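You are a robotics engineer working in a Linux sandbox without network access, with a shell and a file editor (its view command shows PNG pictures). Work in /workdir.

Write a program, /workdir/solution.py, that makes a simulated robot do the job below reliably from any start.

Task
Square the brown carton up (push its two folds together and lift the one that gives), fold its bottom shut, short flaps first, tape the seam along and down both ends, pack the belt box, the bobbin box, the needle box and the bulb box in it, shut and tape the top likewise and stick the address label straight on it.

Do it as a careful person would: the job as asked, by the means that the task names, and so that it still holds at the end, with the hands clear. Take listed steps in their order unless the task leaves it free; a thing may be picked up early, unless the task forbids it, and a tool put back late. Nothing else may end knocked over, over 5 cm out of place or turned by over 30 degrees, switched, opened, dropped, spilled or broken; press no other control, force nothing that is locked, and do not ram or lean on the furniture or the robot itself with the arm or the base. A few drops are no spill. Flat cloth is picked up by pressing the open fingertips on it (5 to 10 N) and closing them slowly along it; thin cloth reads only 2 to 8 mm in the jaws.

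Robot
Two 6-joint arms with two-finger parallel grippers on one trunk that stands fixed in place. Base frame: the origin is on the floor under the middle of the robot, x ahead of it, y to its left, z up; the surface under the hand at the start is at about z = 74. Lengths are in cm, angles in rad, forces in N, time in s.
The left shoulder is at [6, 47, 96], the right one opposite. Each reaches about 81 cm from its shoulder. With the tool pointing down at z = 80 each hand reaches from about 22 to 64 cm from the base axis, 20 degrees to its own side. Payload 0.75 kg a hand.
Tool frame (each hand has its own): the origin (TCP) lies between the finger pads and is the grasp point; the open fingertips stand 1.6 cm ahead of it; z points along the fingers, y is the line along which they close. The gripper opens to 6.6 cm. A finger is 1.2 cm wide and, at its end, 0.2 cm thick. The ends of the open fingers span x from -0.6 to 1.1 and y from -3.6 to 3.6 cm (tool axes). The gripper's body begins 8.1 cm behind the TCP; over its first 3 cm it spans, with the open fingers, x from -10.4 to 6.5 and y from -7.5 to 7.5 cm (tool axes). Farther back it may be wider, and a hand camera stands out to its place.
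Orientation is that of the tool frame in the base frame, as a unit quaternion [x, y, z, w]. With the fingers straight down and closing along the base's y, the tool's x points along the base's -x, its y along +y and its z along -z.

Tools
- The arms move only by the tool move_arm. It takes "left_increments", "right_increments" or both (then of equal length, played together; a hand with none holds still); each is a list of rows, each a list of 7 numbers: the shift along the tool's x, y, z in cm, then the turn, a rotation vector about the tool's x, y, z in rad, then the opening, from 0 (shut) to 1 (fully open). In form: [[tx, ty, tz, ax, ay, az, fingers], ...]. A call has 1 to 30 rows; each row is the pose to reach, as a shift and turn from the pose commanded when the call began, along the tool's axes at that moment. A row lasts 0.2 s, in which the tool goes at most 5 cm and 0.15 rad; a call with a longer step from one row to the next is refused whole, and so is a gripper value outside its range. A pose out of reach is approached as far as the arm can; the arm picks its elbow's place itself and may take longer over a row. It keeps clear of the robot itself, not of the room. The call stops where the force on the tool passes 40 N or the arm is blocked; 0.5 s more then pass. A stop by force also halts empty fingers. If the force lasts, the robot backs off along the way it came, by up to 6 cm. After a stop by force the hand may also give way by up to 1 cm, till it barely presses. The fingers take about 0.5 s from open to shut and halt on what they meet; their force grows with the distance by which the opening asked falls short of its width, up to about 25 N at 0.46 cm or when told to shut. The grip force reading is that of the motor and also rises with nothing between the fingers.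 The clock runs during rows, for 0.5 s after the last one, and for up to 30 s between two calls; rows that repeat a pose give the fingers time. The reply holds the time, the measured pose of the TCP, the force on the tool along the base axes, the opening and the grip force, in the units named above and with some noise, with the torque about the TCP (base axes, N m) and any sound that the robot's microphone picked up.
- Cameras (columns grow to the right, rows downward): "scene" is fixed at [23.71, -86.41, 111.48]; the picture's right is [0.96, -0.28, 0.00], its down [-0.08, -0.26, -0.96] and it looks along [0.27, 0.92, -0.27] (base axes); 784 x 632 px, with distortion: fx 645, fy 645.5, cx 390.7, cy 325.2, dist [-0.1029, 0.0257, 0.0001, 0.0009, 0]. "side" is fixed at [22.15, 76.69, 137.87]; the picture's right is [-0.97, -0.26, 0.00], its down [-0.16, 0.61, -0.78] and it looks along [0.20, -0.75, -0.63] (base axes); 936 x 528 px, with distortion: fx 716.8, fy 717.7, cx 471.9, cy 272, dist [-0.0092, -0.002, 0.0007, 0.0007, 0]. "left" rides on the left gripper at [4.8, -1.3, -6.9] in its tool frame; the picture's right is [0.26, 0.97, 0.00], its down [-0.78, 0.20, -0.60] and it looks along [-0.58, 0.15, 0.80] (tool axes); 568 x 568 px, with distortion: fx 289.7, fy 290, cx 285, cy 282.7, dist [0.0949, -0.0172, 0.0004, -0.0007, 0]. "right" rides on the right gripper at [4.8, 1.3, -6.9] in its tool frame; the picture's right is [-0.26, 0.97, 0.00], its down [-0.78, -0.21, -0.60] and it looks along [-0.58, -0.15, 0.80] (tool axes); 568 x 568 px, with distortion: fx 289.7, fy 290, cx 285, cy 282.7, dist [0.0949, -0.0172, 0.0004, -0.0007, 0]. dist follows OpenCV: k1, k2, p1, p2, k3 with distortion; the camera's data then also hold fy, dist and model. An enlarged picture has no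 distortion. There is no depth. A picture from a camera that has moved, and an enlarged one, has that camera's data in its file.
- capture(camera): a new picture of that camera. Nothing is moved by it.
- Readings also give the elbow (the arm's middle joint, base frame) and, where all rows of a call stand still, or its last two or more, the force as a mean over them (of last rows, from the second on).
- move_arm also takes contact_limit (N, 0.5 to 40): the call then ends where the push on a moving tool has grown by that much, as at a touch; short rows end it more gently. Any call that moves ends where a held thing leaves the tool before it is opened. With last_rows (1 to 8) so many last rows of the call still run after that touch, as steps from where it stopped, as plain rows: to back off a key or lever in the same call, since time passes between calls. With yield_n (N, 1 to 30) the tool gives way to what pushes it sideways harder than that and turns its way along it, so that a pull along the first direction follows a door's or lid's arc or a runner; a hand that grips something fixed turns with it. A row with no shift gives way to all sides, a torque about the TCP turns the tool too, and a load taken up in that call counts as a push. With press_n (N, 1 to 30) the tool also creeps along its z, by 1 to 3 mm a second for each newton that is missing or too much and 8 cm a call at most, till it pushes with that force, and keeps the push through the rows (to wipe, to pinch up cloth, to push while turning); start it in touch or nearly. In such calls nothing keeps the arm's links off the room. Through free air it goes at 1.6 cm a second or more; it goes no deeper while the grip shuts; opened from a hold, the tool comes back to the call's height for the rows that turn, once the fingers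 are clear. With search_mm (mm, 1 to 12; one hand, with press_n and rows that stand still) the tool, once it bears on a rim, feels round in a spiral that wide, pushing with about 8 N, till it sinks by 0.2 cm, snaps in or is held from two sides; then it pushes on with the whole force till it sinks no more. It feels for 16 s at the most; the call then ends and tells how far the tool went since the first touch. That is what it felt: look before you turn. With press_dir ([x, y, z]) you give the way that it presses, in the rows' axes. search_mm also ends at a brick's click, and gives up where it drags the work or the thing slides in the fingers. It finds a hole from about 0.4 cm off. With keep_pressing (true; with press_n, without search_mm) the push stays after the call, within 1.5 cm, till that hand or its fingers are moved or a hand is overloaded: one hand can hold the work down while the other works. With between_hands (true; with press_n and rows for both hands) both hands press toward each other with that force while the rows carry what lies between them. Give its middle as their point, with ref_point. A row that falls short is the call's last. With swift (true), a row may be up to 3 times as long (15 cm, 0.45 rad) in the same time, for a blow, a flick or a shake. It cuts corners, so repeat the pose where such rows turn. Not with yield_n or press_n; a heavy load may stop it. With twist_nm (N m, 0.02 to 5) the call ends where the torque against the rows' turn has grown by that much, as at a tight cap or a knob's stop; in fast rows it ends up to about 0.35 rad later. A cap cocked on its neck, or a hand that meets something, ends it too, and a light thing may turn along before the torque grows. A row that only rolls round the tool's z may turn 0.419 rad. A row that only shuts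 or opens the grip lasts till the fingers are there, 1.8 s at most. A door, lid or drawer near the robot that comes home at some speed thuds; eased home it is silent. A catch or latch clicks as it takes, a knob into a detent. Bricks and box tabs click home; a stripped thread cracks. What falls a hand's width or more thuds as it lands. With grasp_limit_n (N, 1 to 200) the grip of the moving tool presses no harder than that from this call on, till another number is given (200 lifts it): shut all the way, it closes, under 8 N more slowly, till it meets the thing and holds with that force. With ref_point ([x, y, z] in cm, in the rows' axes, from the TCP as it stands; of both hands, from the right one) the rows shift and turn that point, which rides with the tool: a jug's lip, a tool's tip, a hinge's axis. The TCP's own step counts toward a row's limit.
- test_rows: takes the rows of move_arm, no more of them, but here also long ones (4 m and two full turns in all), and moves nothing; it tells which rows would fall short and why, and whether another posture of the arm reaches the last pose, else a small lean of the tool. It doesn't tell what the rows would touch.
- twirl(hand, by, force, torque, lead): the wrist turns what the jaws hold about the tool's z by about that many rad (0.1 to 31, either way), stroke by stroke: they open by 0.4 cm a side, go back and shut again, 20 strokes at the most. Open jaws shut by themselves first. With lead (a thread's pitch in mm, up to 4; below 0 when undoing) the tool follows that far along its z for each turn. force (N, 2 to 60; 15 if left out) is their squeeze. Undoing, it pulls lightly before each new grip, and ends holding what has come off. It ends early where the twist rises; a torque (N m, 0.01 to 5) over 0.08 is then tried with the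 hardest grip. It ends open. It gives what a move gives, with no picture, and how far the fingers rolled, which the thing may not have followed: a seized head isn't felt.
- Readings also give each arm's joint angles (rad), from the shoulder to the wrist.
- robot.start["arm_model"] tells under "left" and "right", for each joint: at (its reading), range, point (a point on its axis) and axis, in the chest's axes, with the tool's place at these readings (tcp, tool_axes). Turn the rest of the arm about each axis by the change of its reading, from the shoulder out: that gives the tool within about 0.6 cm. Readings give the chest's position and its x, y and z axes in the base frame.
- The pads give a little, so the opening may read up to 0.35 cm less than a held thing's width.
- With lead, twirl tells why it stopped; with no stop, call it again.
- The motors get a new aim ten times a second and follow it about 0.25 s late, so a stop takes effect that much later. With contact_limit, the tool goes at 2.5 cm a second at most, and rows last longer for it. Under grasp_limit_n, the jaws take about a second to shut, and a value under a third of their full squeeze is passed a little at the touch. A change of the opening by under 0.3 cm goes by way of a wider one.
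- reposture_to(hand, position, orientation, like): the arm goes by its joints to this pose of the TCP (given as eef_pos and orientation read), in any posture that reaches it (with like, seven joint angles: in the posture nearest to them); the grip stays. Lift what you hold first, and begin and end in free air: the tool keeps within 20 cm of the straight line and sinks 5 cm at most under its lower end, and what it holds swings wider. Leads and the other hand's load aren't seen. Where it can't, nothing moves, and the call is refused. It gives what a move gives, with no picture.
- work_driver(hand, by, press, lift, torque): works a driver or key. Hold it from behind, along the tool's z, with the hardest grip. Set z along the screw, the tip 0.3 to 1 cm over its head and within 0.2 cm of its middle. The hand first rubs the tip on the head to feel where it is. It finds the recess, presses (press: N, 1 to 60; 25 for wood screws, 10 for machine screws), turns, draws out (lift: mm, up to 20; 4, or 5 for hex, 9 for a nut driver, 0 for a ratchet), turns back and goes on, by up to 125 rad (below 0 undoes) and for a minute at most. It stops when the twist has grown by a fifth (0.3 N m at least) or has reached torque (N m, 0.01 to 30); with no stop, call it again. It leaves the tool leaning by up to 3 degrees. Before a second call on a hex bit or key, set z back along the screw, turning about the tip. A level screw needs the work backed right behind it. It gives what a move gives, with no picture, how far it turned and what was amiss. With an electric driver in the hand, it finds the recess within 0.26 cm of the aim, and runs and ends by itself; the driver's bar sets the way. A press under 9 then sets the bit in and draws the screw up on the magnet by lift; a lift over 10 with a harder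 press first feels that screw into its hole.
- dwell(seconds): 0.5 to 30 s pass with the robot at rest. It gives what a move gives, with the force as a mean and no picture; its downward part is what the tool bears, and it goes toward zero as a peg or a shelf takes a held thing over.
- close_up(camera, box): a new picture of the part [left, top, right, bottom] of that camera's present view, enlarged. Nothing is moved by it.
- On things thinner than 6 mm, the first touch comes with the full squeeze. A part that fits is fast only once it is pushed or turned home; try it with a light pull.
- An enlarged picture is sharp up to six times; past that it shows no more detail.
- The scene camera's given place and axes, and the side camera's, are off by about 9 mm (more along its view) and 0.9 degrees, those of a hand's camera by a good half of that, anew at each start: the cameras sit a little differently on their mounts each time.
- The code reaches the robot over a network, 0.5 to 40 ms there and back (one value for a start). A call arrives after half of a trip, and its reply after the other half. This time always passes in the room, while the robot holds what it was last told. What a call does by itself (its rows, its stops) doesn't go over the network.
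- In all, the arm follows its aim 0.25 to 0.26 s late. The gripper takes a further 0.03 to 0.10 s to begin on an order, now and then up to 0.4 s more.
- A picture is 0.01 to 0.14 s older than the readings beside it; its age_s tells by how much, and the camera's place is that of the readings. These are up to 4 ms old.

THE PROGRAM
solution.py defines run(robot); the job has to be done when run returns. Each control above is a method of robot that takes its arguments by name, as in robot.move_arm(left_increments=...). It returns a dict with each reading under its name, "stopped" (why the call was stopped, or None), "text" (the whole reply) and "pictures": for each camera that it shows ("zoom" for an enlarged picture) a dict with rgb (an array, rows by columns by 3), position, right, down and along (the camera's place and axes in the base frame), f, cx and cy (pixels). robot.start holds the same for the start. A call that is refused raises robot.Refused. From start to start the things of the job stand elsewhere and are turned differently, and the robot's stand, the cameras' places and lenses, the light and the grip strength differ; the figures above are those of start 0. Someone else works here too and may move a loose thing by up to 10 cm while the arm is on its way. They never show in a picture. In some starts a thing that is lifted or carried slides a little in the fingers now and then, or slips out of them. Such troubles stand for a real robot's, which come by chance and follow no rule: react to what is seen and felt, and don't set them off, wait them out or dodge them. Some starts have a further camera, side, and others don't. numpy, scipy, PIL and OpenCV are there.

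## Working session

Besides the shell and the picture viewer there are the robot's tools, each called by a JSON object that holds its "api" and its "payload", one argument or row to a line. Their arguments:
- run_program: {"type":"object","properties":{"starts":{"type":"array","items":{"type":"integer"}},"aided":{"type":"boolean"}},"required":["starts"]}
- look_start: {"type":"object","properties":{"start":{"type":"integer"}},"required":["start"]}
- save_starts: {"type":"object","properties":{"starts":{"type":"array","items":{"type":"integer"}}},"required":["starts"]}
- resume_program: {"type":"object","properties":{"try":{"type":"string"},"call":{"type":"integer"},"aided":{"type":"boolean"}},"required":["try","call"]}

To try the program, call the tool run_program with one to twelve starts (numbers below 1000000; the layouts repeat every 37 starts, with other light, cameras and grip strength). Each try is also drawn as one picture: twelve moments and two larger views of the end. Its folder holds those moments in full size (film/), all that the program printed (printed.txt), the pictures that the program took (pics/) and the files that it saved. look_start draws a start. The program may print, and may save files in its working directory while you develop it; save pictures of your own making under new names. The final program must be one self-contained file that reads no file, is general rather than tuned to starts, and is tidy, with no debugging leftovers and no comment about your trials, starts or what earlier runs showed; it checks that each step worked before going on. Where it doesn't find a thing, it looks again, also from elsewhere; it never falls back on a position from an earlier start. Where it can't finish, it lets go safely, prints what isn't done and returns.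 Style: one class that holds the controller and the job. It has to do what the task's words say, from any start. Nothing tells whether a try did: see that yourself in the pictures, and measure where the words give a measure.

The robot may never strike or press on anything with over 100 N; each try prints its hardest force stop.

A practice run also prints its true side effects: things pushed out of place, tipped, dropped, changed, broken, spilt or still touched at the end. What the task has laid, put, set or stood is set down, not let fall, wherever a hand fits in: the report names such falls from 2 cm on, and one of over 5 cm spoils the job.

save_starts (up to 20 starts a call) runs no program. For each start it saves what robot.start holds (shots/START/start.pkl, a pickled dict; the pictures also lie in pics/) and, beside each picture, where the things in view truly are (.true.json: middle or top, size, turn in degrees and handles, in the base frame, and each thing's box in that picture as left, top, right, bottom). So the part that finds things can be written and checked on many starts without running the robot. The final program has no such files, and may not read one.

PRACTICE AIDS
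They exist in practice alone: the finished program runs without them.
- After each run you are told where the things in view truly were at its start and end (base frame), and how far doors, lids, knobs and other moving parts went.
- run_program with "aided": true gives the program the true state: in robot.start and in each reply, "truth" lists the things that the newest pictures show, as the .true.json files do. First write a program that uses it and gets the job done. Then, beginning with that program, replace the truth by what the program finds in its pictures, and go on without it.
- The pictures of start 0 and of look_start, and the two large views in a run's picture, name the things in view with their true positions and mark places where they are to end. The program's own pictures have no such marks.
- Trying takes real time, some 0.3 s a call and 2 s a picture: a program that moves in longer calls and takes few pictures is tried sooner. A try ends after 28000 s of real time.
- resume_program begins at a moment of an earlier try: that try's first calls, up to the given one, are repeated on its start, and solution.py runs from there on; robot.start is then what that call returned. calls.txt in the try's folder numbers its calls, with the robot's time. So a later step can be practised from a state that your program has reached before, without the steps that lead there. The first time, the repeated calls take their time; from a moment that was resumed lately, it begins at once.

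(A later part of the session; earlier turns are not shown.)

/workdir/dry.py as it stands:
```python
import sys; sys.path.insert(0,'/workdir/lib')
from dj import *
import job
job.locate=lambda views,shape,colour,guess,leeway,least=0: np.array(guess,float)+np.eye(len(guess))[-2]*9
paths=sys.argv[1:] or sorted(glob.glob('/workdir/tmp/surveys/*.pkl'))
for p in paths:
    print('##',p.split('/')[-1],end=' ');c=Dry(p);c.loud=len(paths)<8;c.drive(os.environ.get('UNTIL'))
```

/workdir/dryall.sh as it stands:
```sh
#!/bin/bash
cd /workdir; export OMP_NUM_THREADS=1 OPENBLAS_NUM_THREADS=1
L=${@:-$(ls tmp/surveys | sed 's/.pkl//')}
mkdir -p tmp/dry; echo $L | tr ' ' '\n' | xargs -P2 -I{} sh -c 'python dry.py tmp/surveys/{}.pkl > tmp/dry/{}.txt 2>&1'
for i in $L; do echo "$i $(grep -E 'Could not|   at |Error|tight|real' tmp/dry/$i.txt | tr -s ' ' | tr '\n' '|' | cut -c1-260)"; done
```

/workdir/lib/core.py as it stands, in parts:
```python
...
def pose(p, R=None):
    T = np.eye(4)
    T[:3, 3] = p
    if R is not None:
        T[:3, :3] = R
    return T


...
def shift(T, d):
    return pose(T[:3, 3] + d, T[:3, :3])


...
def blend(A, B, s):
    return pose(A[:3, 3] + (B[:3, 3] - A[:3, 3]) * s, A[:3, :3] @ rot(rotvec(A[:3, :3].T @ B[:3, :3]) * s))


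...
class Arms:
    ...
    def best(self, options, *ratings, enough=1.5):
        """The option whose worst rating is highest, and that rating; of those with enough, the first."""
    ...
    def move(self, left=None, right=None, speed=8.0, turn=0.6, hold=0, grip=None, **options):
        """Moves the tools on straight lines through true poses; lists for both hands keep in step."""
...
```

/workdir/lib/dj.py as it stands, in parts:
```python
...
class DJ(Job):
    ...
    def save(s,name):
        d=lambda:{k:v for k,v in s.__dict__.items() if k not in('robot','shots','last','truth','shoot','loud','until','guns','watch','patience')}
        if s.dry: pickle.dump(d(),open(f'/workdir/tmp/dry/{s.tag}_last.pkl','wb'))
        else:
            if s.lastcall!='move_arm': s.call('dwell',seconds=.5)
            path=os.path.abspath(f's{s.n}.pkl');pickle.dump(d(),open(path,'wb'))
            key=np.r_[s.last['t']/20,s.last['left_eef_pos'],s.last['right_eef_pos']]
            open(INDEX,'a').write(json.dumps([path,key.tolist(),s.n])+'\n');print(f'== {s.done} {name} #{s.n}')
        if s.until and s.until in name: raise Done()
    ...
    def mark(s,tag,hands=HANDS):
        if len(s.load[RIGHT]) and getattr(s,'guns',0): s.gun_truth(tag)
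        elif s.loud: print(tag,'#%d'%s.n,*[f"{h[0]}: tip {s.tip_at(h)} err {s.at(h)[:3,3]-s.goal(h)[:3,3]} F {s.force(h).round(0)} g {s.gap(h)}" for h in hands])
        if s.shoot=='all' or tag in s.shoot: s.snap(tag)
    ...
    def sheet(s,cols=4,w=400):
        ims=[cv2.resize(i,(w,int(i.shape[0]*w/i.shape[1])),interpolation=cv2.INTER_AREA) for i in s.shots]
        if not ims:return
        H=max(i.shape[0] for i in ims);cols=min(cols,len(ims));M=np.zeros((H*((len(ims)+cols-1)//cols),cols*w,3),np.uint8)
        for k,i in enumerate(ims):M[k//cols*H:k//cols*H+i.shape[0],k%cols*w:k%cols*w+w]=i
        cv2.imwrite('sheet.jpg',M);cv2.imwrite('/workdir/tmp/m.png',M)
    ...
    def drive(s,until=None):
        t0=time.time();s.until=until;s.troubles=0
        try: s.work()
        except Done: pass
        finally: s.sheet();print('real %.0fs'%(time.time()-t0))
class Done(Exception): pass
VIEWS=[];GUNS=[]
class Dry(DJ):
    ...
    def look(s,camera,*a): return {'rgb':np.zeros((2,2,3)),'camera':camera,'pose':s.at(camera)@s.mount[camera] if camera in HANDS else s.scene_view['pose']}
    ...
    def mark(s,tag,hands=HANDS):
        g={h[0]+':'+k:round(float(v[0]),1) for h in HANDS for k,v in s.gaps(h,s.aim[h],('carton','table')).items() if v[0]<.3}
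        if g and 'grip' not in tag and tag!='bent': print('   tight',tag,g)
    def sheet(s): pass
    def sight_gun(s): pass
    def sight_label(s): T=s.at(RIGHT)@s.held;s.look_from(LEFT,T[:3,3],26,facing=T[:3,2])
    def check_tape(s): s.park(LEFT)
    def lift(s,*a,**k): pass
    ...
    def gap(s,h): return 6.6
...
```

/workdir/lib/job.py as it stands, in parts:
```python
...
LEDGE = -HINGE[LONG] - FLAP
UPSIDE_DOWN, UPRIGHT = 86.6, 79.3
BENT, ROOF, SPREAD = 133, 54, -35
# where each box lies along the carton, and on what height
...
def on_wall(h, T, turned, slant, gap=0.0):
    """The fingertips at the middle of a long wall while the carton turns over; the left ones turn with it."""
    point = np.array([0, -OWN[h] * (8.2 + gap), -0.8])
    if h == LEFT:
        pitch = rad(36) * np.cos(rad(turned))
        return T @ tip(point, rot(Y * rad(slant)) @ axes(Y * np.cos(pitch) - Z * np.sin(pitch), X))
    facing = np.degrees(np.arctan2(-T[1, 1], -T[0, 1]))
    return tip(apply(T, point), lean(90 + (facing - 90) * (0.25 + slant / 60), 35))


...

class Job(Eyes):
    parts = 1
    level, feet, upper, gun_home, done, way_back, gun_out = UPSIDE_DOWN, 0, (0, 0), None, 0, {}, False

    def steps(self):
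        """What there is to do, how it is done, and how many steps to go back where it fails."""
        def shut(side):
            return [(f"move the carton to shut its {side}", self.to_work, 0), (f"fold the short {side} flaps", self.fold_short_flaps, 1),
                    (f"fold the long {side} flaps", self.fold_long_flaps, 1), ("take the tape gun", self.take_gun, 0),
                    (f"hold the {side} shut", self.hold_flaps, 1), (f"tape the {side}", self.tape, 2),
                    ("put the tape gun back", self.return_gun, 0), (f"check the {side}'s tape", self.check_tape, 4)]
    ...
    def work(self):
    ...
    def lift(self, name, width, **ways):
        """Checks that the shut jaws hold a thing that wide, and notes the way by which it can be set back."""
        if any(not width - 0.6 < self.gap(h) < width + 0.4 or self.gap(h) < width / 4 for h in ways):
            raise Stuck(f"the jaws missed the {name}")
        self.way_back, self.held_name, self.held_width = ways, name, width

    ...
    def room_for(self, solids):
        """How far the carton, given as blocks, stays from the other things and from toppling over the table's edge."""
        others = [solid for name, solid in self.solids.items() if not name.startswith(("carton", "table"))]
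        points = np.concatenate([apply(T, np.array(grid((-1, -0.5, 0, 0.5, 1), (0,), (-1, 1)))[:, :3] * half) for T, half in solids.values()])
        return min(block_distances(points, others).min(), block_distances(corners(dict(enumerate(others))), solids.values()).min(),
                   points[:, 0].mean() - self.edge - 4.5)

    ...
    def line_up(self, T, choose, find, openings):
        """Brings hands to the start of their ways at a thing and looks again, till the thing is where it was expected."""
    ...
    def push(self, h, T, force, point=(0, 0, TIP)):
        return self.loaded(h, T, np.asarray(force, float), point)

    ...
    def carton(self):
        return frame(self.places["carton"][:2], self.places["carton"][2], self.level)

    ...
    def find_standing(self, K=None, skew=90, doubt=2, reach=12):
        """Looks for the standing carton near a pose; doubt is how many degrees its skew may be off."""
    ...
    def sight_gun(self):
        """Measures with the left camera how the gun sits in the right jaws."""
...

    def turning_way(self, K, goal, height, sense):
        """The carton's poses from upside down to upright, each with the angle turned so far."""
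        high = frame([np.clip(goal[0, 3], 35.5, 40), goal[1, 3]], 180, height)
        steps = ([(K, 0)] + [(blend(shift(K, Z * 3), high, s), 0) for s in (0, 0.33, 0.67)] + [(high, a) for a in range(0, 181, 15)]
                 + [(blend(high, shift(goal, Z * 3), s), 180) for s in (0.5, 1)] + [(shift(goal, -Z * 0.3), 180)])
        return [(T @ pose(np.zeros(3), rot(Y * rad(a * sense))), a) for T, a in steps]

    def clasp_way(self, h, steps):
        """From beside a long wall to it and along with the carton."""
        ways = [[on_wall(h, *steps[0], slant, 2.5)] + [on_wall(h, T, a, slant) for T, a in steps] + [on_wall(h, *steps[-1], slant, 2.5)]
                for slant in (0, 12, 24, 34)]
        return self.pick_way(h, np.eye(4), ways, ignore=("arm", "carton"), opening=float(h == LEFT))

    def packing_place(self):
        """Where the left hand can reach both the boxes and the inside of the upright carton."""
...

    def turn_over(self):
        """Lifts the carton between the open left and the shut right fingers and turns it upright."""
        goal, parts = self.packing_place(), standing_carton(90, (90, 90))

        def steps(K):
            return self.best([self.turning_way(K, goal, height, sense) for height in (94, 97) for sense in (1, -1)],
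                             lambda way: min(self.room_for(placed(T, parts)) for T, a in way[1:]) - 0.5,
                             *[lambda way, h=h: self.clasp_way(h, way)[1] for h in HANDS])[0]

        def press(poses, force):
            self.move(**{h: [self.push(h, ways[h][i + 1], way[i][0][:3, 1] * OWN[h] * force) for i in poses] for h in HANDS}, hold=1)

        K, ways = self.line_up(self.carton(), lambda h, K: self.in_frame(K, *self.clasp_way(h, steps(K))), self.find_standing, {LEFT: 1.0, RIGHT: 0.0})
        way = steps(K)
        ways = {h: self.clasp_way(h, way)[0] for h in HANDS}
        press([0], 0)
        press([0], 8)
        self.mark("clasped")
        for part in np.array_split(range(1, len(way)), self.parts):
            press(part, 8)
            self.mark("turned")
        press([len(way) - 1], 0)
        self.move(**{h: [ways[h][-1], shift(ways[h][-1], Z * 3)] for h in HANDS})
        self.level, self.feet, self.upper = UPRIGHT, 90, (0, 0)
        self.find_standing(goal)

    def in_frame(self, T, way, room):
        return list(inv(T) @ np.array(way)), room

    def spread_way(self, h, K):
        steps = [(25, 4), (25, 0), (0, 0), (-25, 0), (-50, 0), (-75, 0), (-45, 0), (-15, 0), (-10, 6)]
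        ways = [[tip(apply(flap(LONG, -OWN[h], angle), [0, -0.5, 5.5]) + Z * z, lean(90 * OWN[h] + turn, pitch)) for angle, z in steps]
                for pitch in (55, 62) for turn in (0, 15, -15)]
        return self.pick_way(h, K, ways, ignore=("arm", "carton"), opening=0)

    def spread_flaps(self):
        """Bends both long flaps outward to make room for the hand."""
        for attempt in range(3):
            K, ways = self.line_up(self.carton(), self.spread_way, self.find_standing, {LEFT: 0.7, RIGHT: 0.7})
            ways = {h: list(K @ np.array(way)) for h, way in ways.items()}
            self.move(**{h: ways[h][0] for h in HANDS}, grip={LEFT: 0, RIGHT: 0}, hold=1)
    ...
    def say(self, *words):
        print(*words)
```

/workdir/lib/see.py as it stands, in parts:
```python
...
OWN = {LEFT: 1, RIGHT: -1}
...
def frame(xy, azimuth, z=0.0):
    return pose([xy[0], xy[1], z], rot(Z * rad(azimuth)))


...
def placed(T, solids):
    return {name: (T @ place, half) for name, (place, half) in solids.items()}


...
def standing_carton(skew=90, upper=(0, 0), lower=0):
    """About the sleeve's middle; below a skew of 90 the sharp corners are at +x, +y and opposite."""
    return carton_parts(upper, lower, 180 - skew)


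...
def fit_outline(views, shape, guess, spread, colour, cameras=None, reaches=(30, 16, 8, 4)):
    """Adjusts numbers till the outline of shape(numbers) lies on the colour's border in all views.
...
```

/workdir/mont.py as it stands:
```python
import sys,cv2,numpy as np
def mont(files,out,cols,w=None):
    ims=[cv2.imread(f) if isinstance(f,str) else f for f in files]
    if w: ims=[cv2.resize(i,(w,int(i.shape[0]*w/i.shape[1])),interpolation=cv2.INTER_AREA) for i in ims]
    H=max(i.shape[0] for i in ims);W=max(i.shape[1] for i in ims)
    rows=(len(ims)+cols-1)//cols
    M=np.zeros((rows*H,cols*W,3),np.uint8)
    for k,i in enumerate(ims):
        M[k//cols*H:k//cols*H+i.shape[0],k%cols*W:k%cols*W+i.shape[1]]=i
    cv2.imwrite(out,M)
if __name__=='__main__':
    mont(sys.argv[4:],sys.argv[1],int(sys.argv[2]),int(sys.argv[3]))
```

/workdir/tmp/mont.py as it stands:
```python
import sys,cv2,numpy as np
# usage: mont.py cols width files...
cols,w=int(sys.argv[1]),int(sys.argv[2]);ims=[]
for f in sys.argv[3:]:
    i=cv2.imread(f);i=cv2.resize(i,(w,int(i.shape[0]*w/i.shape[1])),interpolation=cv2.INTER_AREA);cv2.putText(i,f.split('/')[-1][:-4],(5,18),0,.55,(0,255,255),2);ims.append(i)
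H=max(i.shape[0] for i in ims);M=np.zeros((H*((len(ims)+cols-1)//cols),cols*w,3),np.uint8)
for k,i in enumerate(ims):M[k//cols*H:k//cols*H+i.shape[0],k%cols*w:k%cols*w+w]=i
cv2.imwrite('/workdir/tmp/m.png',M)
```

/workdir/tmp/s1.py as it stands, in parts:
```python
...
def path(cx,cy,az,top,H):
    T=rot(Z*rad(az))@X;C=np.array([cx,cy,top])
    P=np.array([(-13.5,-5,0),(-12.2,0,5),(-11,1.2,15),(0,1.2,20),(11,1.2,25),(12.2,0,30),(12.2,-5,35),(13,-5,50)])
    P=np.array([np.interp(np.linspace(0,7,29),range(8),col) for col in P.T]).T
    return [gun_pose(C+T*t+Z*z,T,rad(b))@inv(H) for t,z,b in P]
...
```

```bash
cd /workdir
python - <<'E'
s=open('lib/job.py').read()
s=s.replace("    parts = 1\n","")
s=s.replace('''    point = np.array([0, -OWN[h] * (8.2 + gap), -0.8])
''','''    point = np.array([0, -OWN[h] * (8.2 + gap), 0])
''')
s=s.replace("UPSIDE_DOWN, UPRIGHT = 86.6, 79.3\n","UPSIDE_DOWN, UPRIGHT, CLASP = 86.6, 79.3, 82.95\n")
a=s.index("    def turning_way(");b=s.index("    def clasp_way(")
s=s[:a]+'''    def turning_way(self, K, goal, height, sense, lag=0):
        """The poses of the carton's middle from upside down to upright, each with the angle by which the hand has turned."""
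        start, end = (shift(T, Z * (CLASP - T[2, 3])) for T in (K, goal))
        high = frame([np.clip(goal[0, 3], 35.5, 40), goal[1, 3]], 180, height)
        steps = ([(start, 0)] + [(blend(shift(start, Z * 3), high, s), 0) for s in (0, 0.33, 0.67)] + [(high, a) for a in range(0, 180, 15)]
                 + [(T, 180 + lag) for T in (high, blend(high, shift(end, Z * 3), 0.5), shift(end, Z * 3), shift(end, -Z * 0.3))])
        return [(T @ pose(np.zeros(3), rot(Y * rad(a * sense))), a) for T, a in steps]

'''+s[b:]
a=s.index("    def turn_over(");b=s.index("    def in_frame(")
s=s[:a]+'''    def turn_over(self):
        """Lifts the carton between the open left and the shut right fingers and turns it upright."""
        goal, parts = self.packing_place(), placed(pose(Z * (UPSIDE_DOWN - CLASP)), standing_carton(90, (90, 90)))

        def plan(K, turns=((91, 1), (91, -1), (94, 1), (94, -1), (97, 1), (97, -1))):
            return self.best(turns, lambda turn: min(self.room_for(placed(T, parts)) for T, a in self.turning_way(K, goal, *turn)[1:]) - 0.5,
                             *[lambda turn, h=h: self.clasp_way(h, self.turning_way(K, goal, *turn))[1] for h in HANDS])[0]

        def press(poses, force):
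            self.move(**{h: [self.push(h, ways[h][i + 1], way[i][0][:3, 1] * OWN[h] * force) for i in poses] for h in HANDS}, hold=1)

        K, ways = self.line_up(self.carton(), lambda h, K: self.in_frame(K, *self.clasp_way(h, self.turning_way(K, goal, *plan(K)))),
                               self.find_standing, {LEFT: 1.0, RIGHT: 0.0})
        height, sense = plan(K)
        way = self.turning_way(K, goal, height, sense)
        ways = {h: self.clasp_way(h, way)[0] for h in HANDS}
        self.say("turn", height, sense)
        press([0], 0)
        press([0], 10)
        self.mark("clasped")
        for part in np.array_split(range(1, len(way) - 3), self.parts):
            press(part, self.clasp)
            self.mark("turned")
        lag, upright = 0, way[-4][0]
        for attempt in range(2):
            view = self.look("scene")
            fits = [fit_outline([view], lambda x: placed(upright @ pose(x[:3], rot(rad(x[3:]))), parts), [0, 0, 0, 0, -a * sense, 0], [1, 1, 1, 4, 20, 4], "brown")
                    for a in (-25, 0, 25, 50, 75)]
            behind = -sense * max(fits, key=lambda fit: fit[1][0] @ [2, -1])[0][4]
            self.say("behind", behind, [fit[1].tolist() for fit in fits])
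            if abs(behind) < 12:
                break
            lag = self.best([lag + behind * share for share in (1, 0.7, 0.4, 0)],
                            lambda lag: self.clasp_way(LEFT, self.turning_way(K, goal, height, sense, lag)[-4:])[1], enough=0.3)[0]
            way = self.turning_way(K, goal, height, sense, lag)[-4:]
            ways = {h: self.clasp_way(h, way)[0] for h in HANDS}
            press([0], self.clasp)
            self.mark("caught up")
        press(range(len(way) - 3, len(way) - 1), self.clasp)
        press([len(way) - 1], 7)
        self.mark("down")
        press([len(way) - 1], 0)
        self.move(**{h: [ways[h][-1], shift(ways[h][-1], Z * 3)] for h in HANDS})
        self.level, self.feet, self.upper = UPRIGHT, 90, (0, 0)
        self.find_standing(goal)

'''+s[b:]
s=s.replace("class Job(Eyes):\n","class Job(Eyes):\n    parts, clasp = 1, 14\n")
s=s.replace('''        if any(not width - 0.6 < self.gap(h)''','''        self.say("gaps", [self.gap(h) for h in ways])
        if any(not width - 0.6 < self.gap(h)''')
open('lib/job.py','w').write(s)
E
cat > solution.py <<'E'
import sys; sys.path.insert(0,'/workdir/lib')
from dj import *
def run(robot):
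    print('wall',time.strftime('%H:%M:%S'))
    c=DJ(robot);c.guns=0;c.watch=0;c.loud=True;c.shoot='all';c.patience=0;c.parts=4
    c.drive('turn the carton over' if c.done>5 else 'stand it up')
    print('wall',time.strftime('%H:%M:%S'))
E
UNTIL="turn the" ./dryall.sh 02 06
```

```text
02 real 17s|KeyError: 'focal'|
06 real 23s|KeyError: 'focal'|
```

{"api": "resume_program", "payload": {
  "try": "091_start2",
  "call": 303,
  "aided": true
}}

```text
start 2: the program ran to its end; ended at 610 s after 28 calls; force stops 0; side effects: none; picture: runs/093_start2/film.png
truly, at the start (base frame, cm): brown carton middle [45.4, -12.1, 74.2], turned -90.0 degrees; belt box middle [51.7, 20.0, 75.9], turned -77.0 degrees; brown carton inside top [40.9, -12.1, 81.8], turned -90.0 degrees; bobbin box middle [43.5, 18.0, 75.8], turned -82.0 degrees; needle box middle [32.8, 20.8, 75.6], turned 9.0 degrees; bulb box middle [34.3, 12.4, 76.1], turned 14.0 degrees; address label middle [67.3, -37.2, 81.5], turned -77.0 degrees; order tray middle [41.9, 18.2, 74.6], turned -79.0 degrees; brown carton front bottom flap middle [36.5, -12.1, 74.2], turned to 0.0 degrees (shut 90.0, open 0.0); brown carton left bottom flap middle [36.9, -8.6, 74.8], turned to 0.0 degrees (shut 90.0, open 0.0); brown carton back bottom flap middle [36.4, -27.1, 75.1], turned to 0.0 degrees (shut 90.0, open 0.0); brown carton right bottom flap middle [36.7, -30.6, 74.4], turned to -0.0 degrees (shut 90.0, open 0.0); brown carton left wall middle [45.4, -8.6, 74.8], turned to 2.0 degrees (shut 90.0, open 0.0); brown carton back wall middle [45.3, -27.1, 75.1], turned to 178.0 degrees (shut 90.0, open 0.0); brown carton right wall middle [45.2, -30.7, 74.4], turned to 2.0 degrees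 (shut 90.0, open 0.0); brown carton left top flap middle [53.9, -8.7, 74.8], turned to 0.0 degrees (shut 90.0, open 0.0)
truly, at the end (base frame, cm): brown carton middle [35.1, -14.2, 79.2], turned -176.0 degrees; belt box middle [51.7, 20.2, 75.9], turned -78.0 degrees; needle box middle [32.8, 21.1, 75.6], turned 8.0 degrees; address label middle [67.3, -37.2, 81.5], turned -77.0 degrees; brown carton front top flap middle [35.1, -14.2, 88.1], turned to -0.5 degrees (shut 90.0, open 0.0); brown carton back top flap middle [33.9, 1.1, 88.1], turned to 0.7 degrees (shut 90.0, open 0.0); brown carton back wall middle [33.9, 1.2, 79.2], turned to 90.2 degrees (shut 90.0, open 0.0); brown carton front bottom flap middle [34.8, -10.4, 74.2], turned to 90.6 degrees (shut 90.0, open 0.0); brown carton back bottom flap middle [34.2, -2.7, 74.2], turned to 90.6 degrees (shut 90.0, open 0.0); brown carton left top flap middle [45.6, -5.7, 87.7], turned to 1.2 degrees (shut 90.0, open 0.0); brown carton right top flap middle [23.4, -7.3, 87.7], turned to 0.5 degrees (shut 90.0, open 0.0); brown carton left wall middle [45.6, -5.7, 79.2], turned to 89.8 degrees (shut 90.0, open 0.0); brown carton right wall middle [23.3, -7.3, 79.2], turned to 89.8 degrees (shut 90.0, open 0.0); brown carton right bottom flap middle [27.1, -7.0, 74.9], turned to 94.5 degrees (shut 90.0, open 0.0); order tray middle [41.9, 18.5, 74.6], turned -80.0 degrees; red tape gun middle [49.2, -52.2, 76.9], turned 2.0 degrees
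truly, parts that move: brown carton front bottom flap turns from 90 (shut) to 0 (open) degrees: 0 at the start, 0 to 90.7 on the way, 90.6 at the end; brown carton left bottom flap turns from 90 (shut) to 0 (open) degrees: 0 at the start, 0 to 96.4 on the way, 95.2 at the end; brown carton back bottom flap turns from 90 (shut) to 0 (open) degrees: 0 at the start, 0 to 90.7 on the way, 90.6 at the end; brown carton right bottom flap turns from 90 (shut) to 0 (open) degrees: -0 at the start, -0 to 96.8 on the way, 94.5 at the end; brown carton left wall turns from 90 (shut) to 0 (open) degrees: 2 at the start, 2 to 89.8 on the way, 89.8 at the end; brown carton back wall turns from 90 (shut) to 0 (open) degrees: 178 at the start, 90.2 to 178 on the way, 90.2 at the end; brown carton right wall turns from 90 (shut) to 0 (open) degrees: 2 at the start, 2 to 89.8 on the way, 89.8 at the end; brown carton left top flap turns from 90 (shut) to 0 (open) degrees: 0 at the start, 0 to 1.3 on the way, 1.2 at the end
wall 08:19:08
resume /workdir/runs/091_start2/s303.pkl 0.07
   pack at [34. -6.] -175.0 1.0
   standing [ 38.9  -8.2 143.2  90.8  90.   88.   90.   89.1]
   turn 91 1
clasped #313 l: tip [43.8 -1.7 83.4] err [4.4 3.2 0. ] F [ 3. 13. -2.] g 6.59 r: tip [ 34.2 -14.8  83.3] err [-0.6 -0.7 -0.8] F [-4. -9. -7.] g 0.0
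   T clasped [34.7, -14.6, 86.8]y-36.0t90 bbf:91 fbf:91 rbf:96 rw:90
turned #315 l: tip [34.7  1.5 92.6] err [1.7 1.7 0.4] F [10.  3. -2.] g 6.59 r: tip [ 35.  -14.6  90.5] err [ 1.1 -2.6 -1.3] F [ -1. -11. -11.] g 0.0
   T turned [35.3, -14.9, 94.1]y0.0t83 bbf:91 fbf:91 lbf:96 rbf:96 rw:90
turned #317 l: tip [33.5  1.1 92.1] err [0.7 1.1 0.3] F [-8. 17.  4.] g 6.59 r: tip [ 35.4 -14.8  90.9] err [ 1.5 -2.7 -0.9] F [  1. -12.  -7.] g 0.0
   T turned [32.8, -15.1, 92.7]y1.0t87 bbf:91 fbf:91 lbf:95 rbf:96 rw:90
turned #319 l: tip [34.8  1.5 91.8] err [1.4 1.4 0. ] F [ 2.  9. -7.] g 6.59 r: tip [ 35.2 -14.4  91.3] err [ 1.3 -2.4 -0.6] F [  0. -10.  -6.] g 0.0
   T turned [32.6, -14.3, 89.6]y179.0t91 bbf:91 fbf:91 rbf:95 rw:90
turned #321 l: tip [34.6  1.6 92.3] err [1.6 1.7 0.2] F [ 8.  1. -3.] g 6.59 r: tip [ 35.2 -14.4  91.3] err [ 1.3 -2.4 -0.5] F [  0. -11.  -5.] g 0.0
   T turned [35.8, -14.2, 87.9]y179.0t89 bbf:91 fbf:91 rbf:95 rw:90
   behind -1.26 [[[72, 73]], [[71, 72]], [[76, 76]], [[10, 79]], [[32, 69]]]
down #325 l: tip [32.8  1.6 84.1] err [0.3 0.6 0.6] F [0. 3. 4.] g 6.59 r: tip [ 34.6 -14.4  82.6] err [ 0.7 -1.4 -0.5] F [-2. -6.  4.] g 0.0
   T down [35.1, -14.1, 79.2]y-176.0t87 bbf:91 fbf:91 rbf:94 rw:90
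   standing [  33.6   -5.9 -175.6   92.     0.     0.     1.     4.6]
== 14 turn the carton over #331
real 51s
wall 08:19:59
```

{"api": "resume_program", "payload": {
  "try": "091_start2",
  "call": 103,
  "aided": true
}}

```text
start 2: the program ran to its end; ended at 217 s after 12 calls; force stops 0; side effects: pk carton back bottom is still touched; picture: runs/094_start2/film.png
truly, at the start (base frame, cm): brown carton middle [45.4, -12.1, 74.2], turned -90.0 degrees; belt box middle [51.7, 20.0, 75.9], turned -77.0 degrees; brown carton inside top [40.9, -12.1, 81.8], turned -90.0 degrees; bobbin box middle [43.5, 18.0, 75.8], turned -82.0 degrees; needle box middle [32.8, 20.8, 75.6], turned 9.0 degrees; bulb box middle [34.3, 12.4, 76.1], turned 14.0 degrees; address label middle [67.3, -37.2, 81.5], turned -77.0 degrees; order tray middle [41.9, 18.2, 74.6], turned -79.0 degrees; brown carton front bottom flap middle [36.5, -12.1, 74.2], turned to 0.0 degrees (shut 90.0, open 0.0); brown carton left bottom flap middle [36.9, -8.6, 74.8], turned to 0.0 degrees (shut 90.0, open 0.0); brown carton back bottom flap middle [36.4, -27.1, 75.1], turned to 0.0 degrees (shut 90.0, open 0.0); brown carton right bottom flap middle [36.7, -30.6, 74.4], turned to -0.0 degrees (shut 90.0, open 0.0); brown carton left wall middle [45.4, -8.6, 74.8], turned to 2.0 degrees (shut 90.0, open 0.0); brown carton back wall middle [45.3, -27.1, 75.1], turned to 178.0 degrees (shut 90.0, open 0.0); brown carton right wall middle [45.2, -30.7, 74.4], turned to 2.0 degrees (shut 90.0, open 0.0); brown carton left top flap middle [53.9, -8.7, 74.8], turned to 0.0 degrees (shut 90.0, open 0.0)
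truly, at the end (base frame, cm): brown carton middle [46.3, -11.1, 75.1], turned -90.0 degrees; belt box middle [51.7, 20.0, 75.9], turned -77.0 degrees; brown carton inside top [42.3, -11.5, 83.0], turned -90.0 degrees; bobbin box middle [43.5, 18.0, 75.8], turned -82.0 degrees; needle box middle [32.8, 20.8, 75.6], turned 9.0 degrees; bulb box middle [34.3, 12.4, 76.1], turned 14.0 degrees; address label middle [67.3, -37.2, 81.5], turned -77.0 degrees; brown carton back bottom flap middle [37.9, -24.4, 83.5], turned to -7.5 degrees (shut 90.0, open 0.0); brown carton right bottom flap middle [38.1, -28.8, 78.6], turned to -0.1 degrees (shut 90.0, open 0.0); brown carton front bottom flap middle [37.5, -11.1, 75.6], turned to 0.2 degrees (shut 90.0, open 0.0); brown carton back wall middle [46.8, -24.3, 82.6], turned to 148.8 degrees (shut 90.0, open 0.0); brown carton left bottom flap middle [38.1, -6.6, 80.0], turned to -0.0 degrees (shut 90.0, open 0.0); brown carton right wall middle [46.6, -28.8, 78.1], turned to 31.2 degrees (shut 90.0, open 0.0); brown carton left wall middle [46.5, -6.6, 79.6], turned to 31.2 degrees (shut 90.0, open 0.0); brown carton back top flap middle [55.6, -24.3, 82.2], turned to 0.1 degrees (shut 90.0, open 0.0); brown carton right top flap middle [55.0, -28.7, 77.7], turned to 0.3 degrees (shut 90.0, open 0.0)
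truly, parts that move: brown carton front bottom flap turns from 90 (shut) to 0 (open) degrees: 0 at the start, -0.1 to 0.8 on the way, 0.2 at the end; brown carton left bottom flap turns from 90 (shut) to 0 (open) degrees: 0 at the start, 0 to 0 on the way, -0 at the end; brown carton back bottom flap turns from 90 (shut) to 0 (open) degrees: 0 at the start, -7.5 to 1.5 on the way, -7.5 at the end; brown carton right bottom flap turns from 90 (shut) to 0 (open) degrees: -0 at the start, -0.4 to -0 on the way, -0.1 at the end; brown carton left wall turns from 90 (shut) to 0 (open) degrees: 2 at the start, 2 to 86.1 on the way, 31.2 at the end; brown carton back wall turns from 90 (shut) to 0 (open) degrees: 178 at the start, 93.9 to 178 on the way, 148.8 at the end; brown carton right wall turns from 90 (shut) to 0 (open) degrees: 2 at the start, 2 to 86.1 on the way, 31.2 at the end; brown carton left top flap turns from 90 (shut) to 0 (open) degrees: 0 at the start, 0 to 0 on the way, 0 at the end
wall 08:22:52
resume /workdir/runs/091_start2/s103.pkl 0.06
   stand at [ 39.  -18.6] 90.0 right 0.9
pinch #113 l: tip [ 32.7  36.3 102.9] err [-0.3  0.4 -0.1] F [ 4. -1.  0.] g 6.59 r: tip [ 36.4 -17.8  84. ] err [ 0.1 -0.   0. ] F [-2. -1. -1.] g 0.96
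   T pinch [46.3, -11.1, 75.1]y-90.0t4 bbf:-7 rw:31
   gaps [0.96]
Could not stand it up: the jaws missed the carton.
   at 114 ['stand_up:429', 'lift:186']
   T trouble [46.3, -11.1, 75.1]y-90.0t4 bbf:-8 rw:31
real 14s
wall 08:23:06
```

```bash
cd /workdir; python - <<'E'
s=open('lib/job.py').read()
s=s.replace("    parts, clasp = 1, 14\n","")
s=s.replace('''        for part in np.array_split(range(1, len(way) - 3), self.parts):
            press(part, self.clasp)
            self.mark("turned")
        lag, upright = 0, way[-4][0]
        for attempt in range(2):
            view = self.look("scene")
            fits = [fit_outline([view], lambda x: placed(upright @ pose(x[:3], rot(rad(x[3:]))), parts), [0, 0, 0, 0, -a * sense, 0], [1, 1, 1, 4, 20, 4], "brown")
                    for a in (-25, 0, 25, 50, 75)]
            behind = -sense * max(fits, key=lambda fit: fit[1][0] @ [2, -1])[0][4]
            self.say("behind", behind, [fit[1].tolist() for fit in fits])
''','''        press(range(1, len(way) - 3), 14)
        self.mark("turned")
        lag, upright = 0, way[-4][0]
        for attempt in range(2):
            behind = -sense * self.sight_turn(upright, parts)
''').replace("self.clasp)","14)")
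s=s.replace('''    def turn_over(self):''','''    def sight_turn(self, T, parts):
        """By how many degrees the clasped carton is turned past the pose T."""
        view = self.look("scene")
        fits = [fit_outline([view], lambda x: placed(T @ pose(x[:3], rot(rad(x[3:]))), parts), [0, 0, 0, 0, angle, 0], [1, 1, 1, 4, 20, 4], "brown")
                for angle in (0, -30, 30, -60, 60)]
        x, tally = max(fits, key=lambda fit: fit[1][0] @ [2, -1])
        self.say("turn", x, tally)
        return x[4]

    def turn_over(self):''')
s=s.replace("width - 0.6 < self.gap(h) < width + 0.4 or self.gap(h) < width / 4","max(width - 0.6, width / 4) < self.gap(h) < max(width + 0.4, 1.7)")
open('lib/job.py','w').write(s)
s=open('lib/dj.py').read()
s=s.replace("    def sight_gun(s): pass\n","    def sight_gun(s): pass\n    def sight_turn(s,*a): return 0\n")
s=s.replace('''        t0=time.time();s.until=until;s.troubles=0
        try: s.work()
        except Done: pass
        finally: s.sheet();print('real %.0fs'%(time.time()-t0))
''','''        t0=time.time();s.until=until;s.troubles=0;out=sys.stdout
        if s.quiet: sys.stdout=open('log.txt','w',buffering=1)
        try: s.work()
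        except Done: pass
        except Exception: traceback.print_exc(file=sys.stdout);print('CRASH')
        finally:
            s.sheet();print('real %.0fs'%(time.time()-t0));sys.stdout=out
            if s.quiet: print(*[l[:170] for l in open('log.txt') if l.startswith(('Could','   at ','Not done','The carton','real','CRASH','   label off','   no rips'))],sep='')
    quiet=False
''').replace("'watch','patience')","'watch','patience','quiet')")
open('lib/dj.py','w').write(s)
E
grep -n "def lift" -A7 lib/job.py
cat > solution.py <<'E'
import sys; sys.path.insert(0,'/workdir/lib')
from dj import *
def run(robot):
    c=DJ(robot);c.guns=0;c.watch=1;c.loud=True;c.shoot='all';c.patience=3;c.quiet=True
    c.drive()
E
UNTIL="spread" ./dryall.sh 02 06 19 27
```

```text
181:    def lift(self, name, width, **ways):
182-        """Checks that the shut jaws hold a thing that wide, and notes the way by which it can be set back."""
183-        self.say("gaps", [self.gap(h) for h in ways])
184-        if any(not max(width - 0.6, width / 4) < self.gap(h) < max(width + 0.4, 1.7) for h in ways):
185-            raise Stuck(f"the jaws missed the {name}")
186-        self.way_back, self.held_name, self.held_width = ways, name, width
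187-
188-    def release(self, **openings):
02 real 18s|
06 real 24s|
19  tight clamp {'r:gun roll 4': 0.2, 'r:gun roll 5': 0.2, 'r:gun roll 6': 0.2}|real 16s|
27 real 13s|
```

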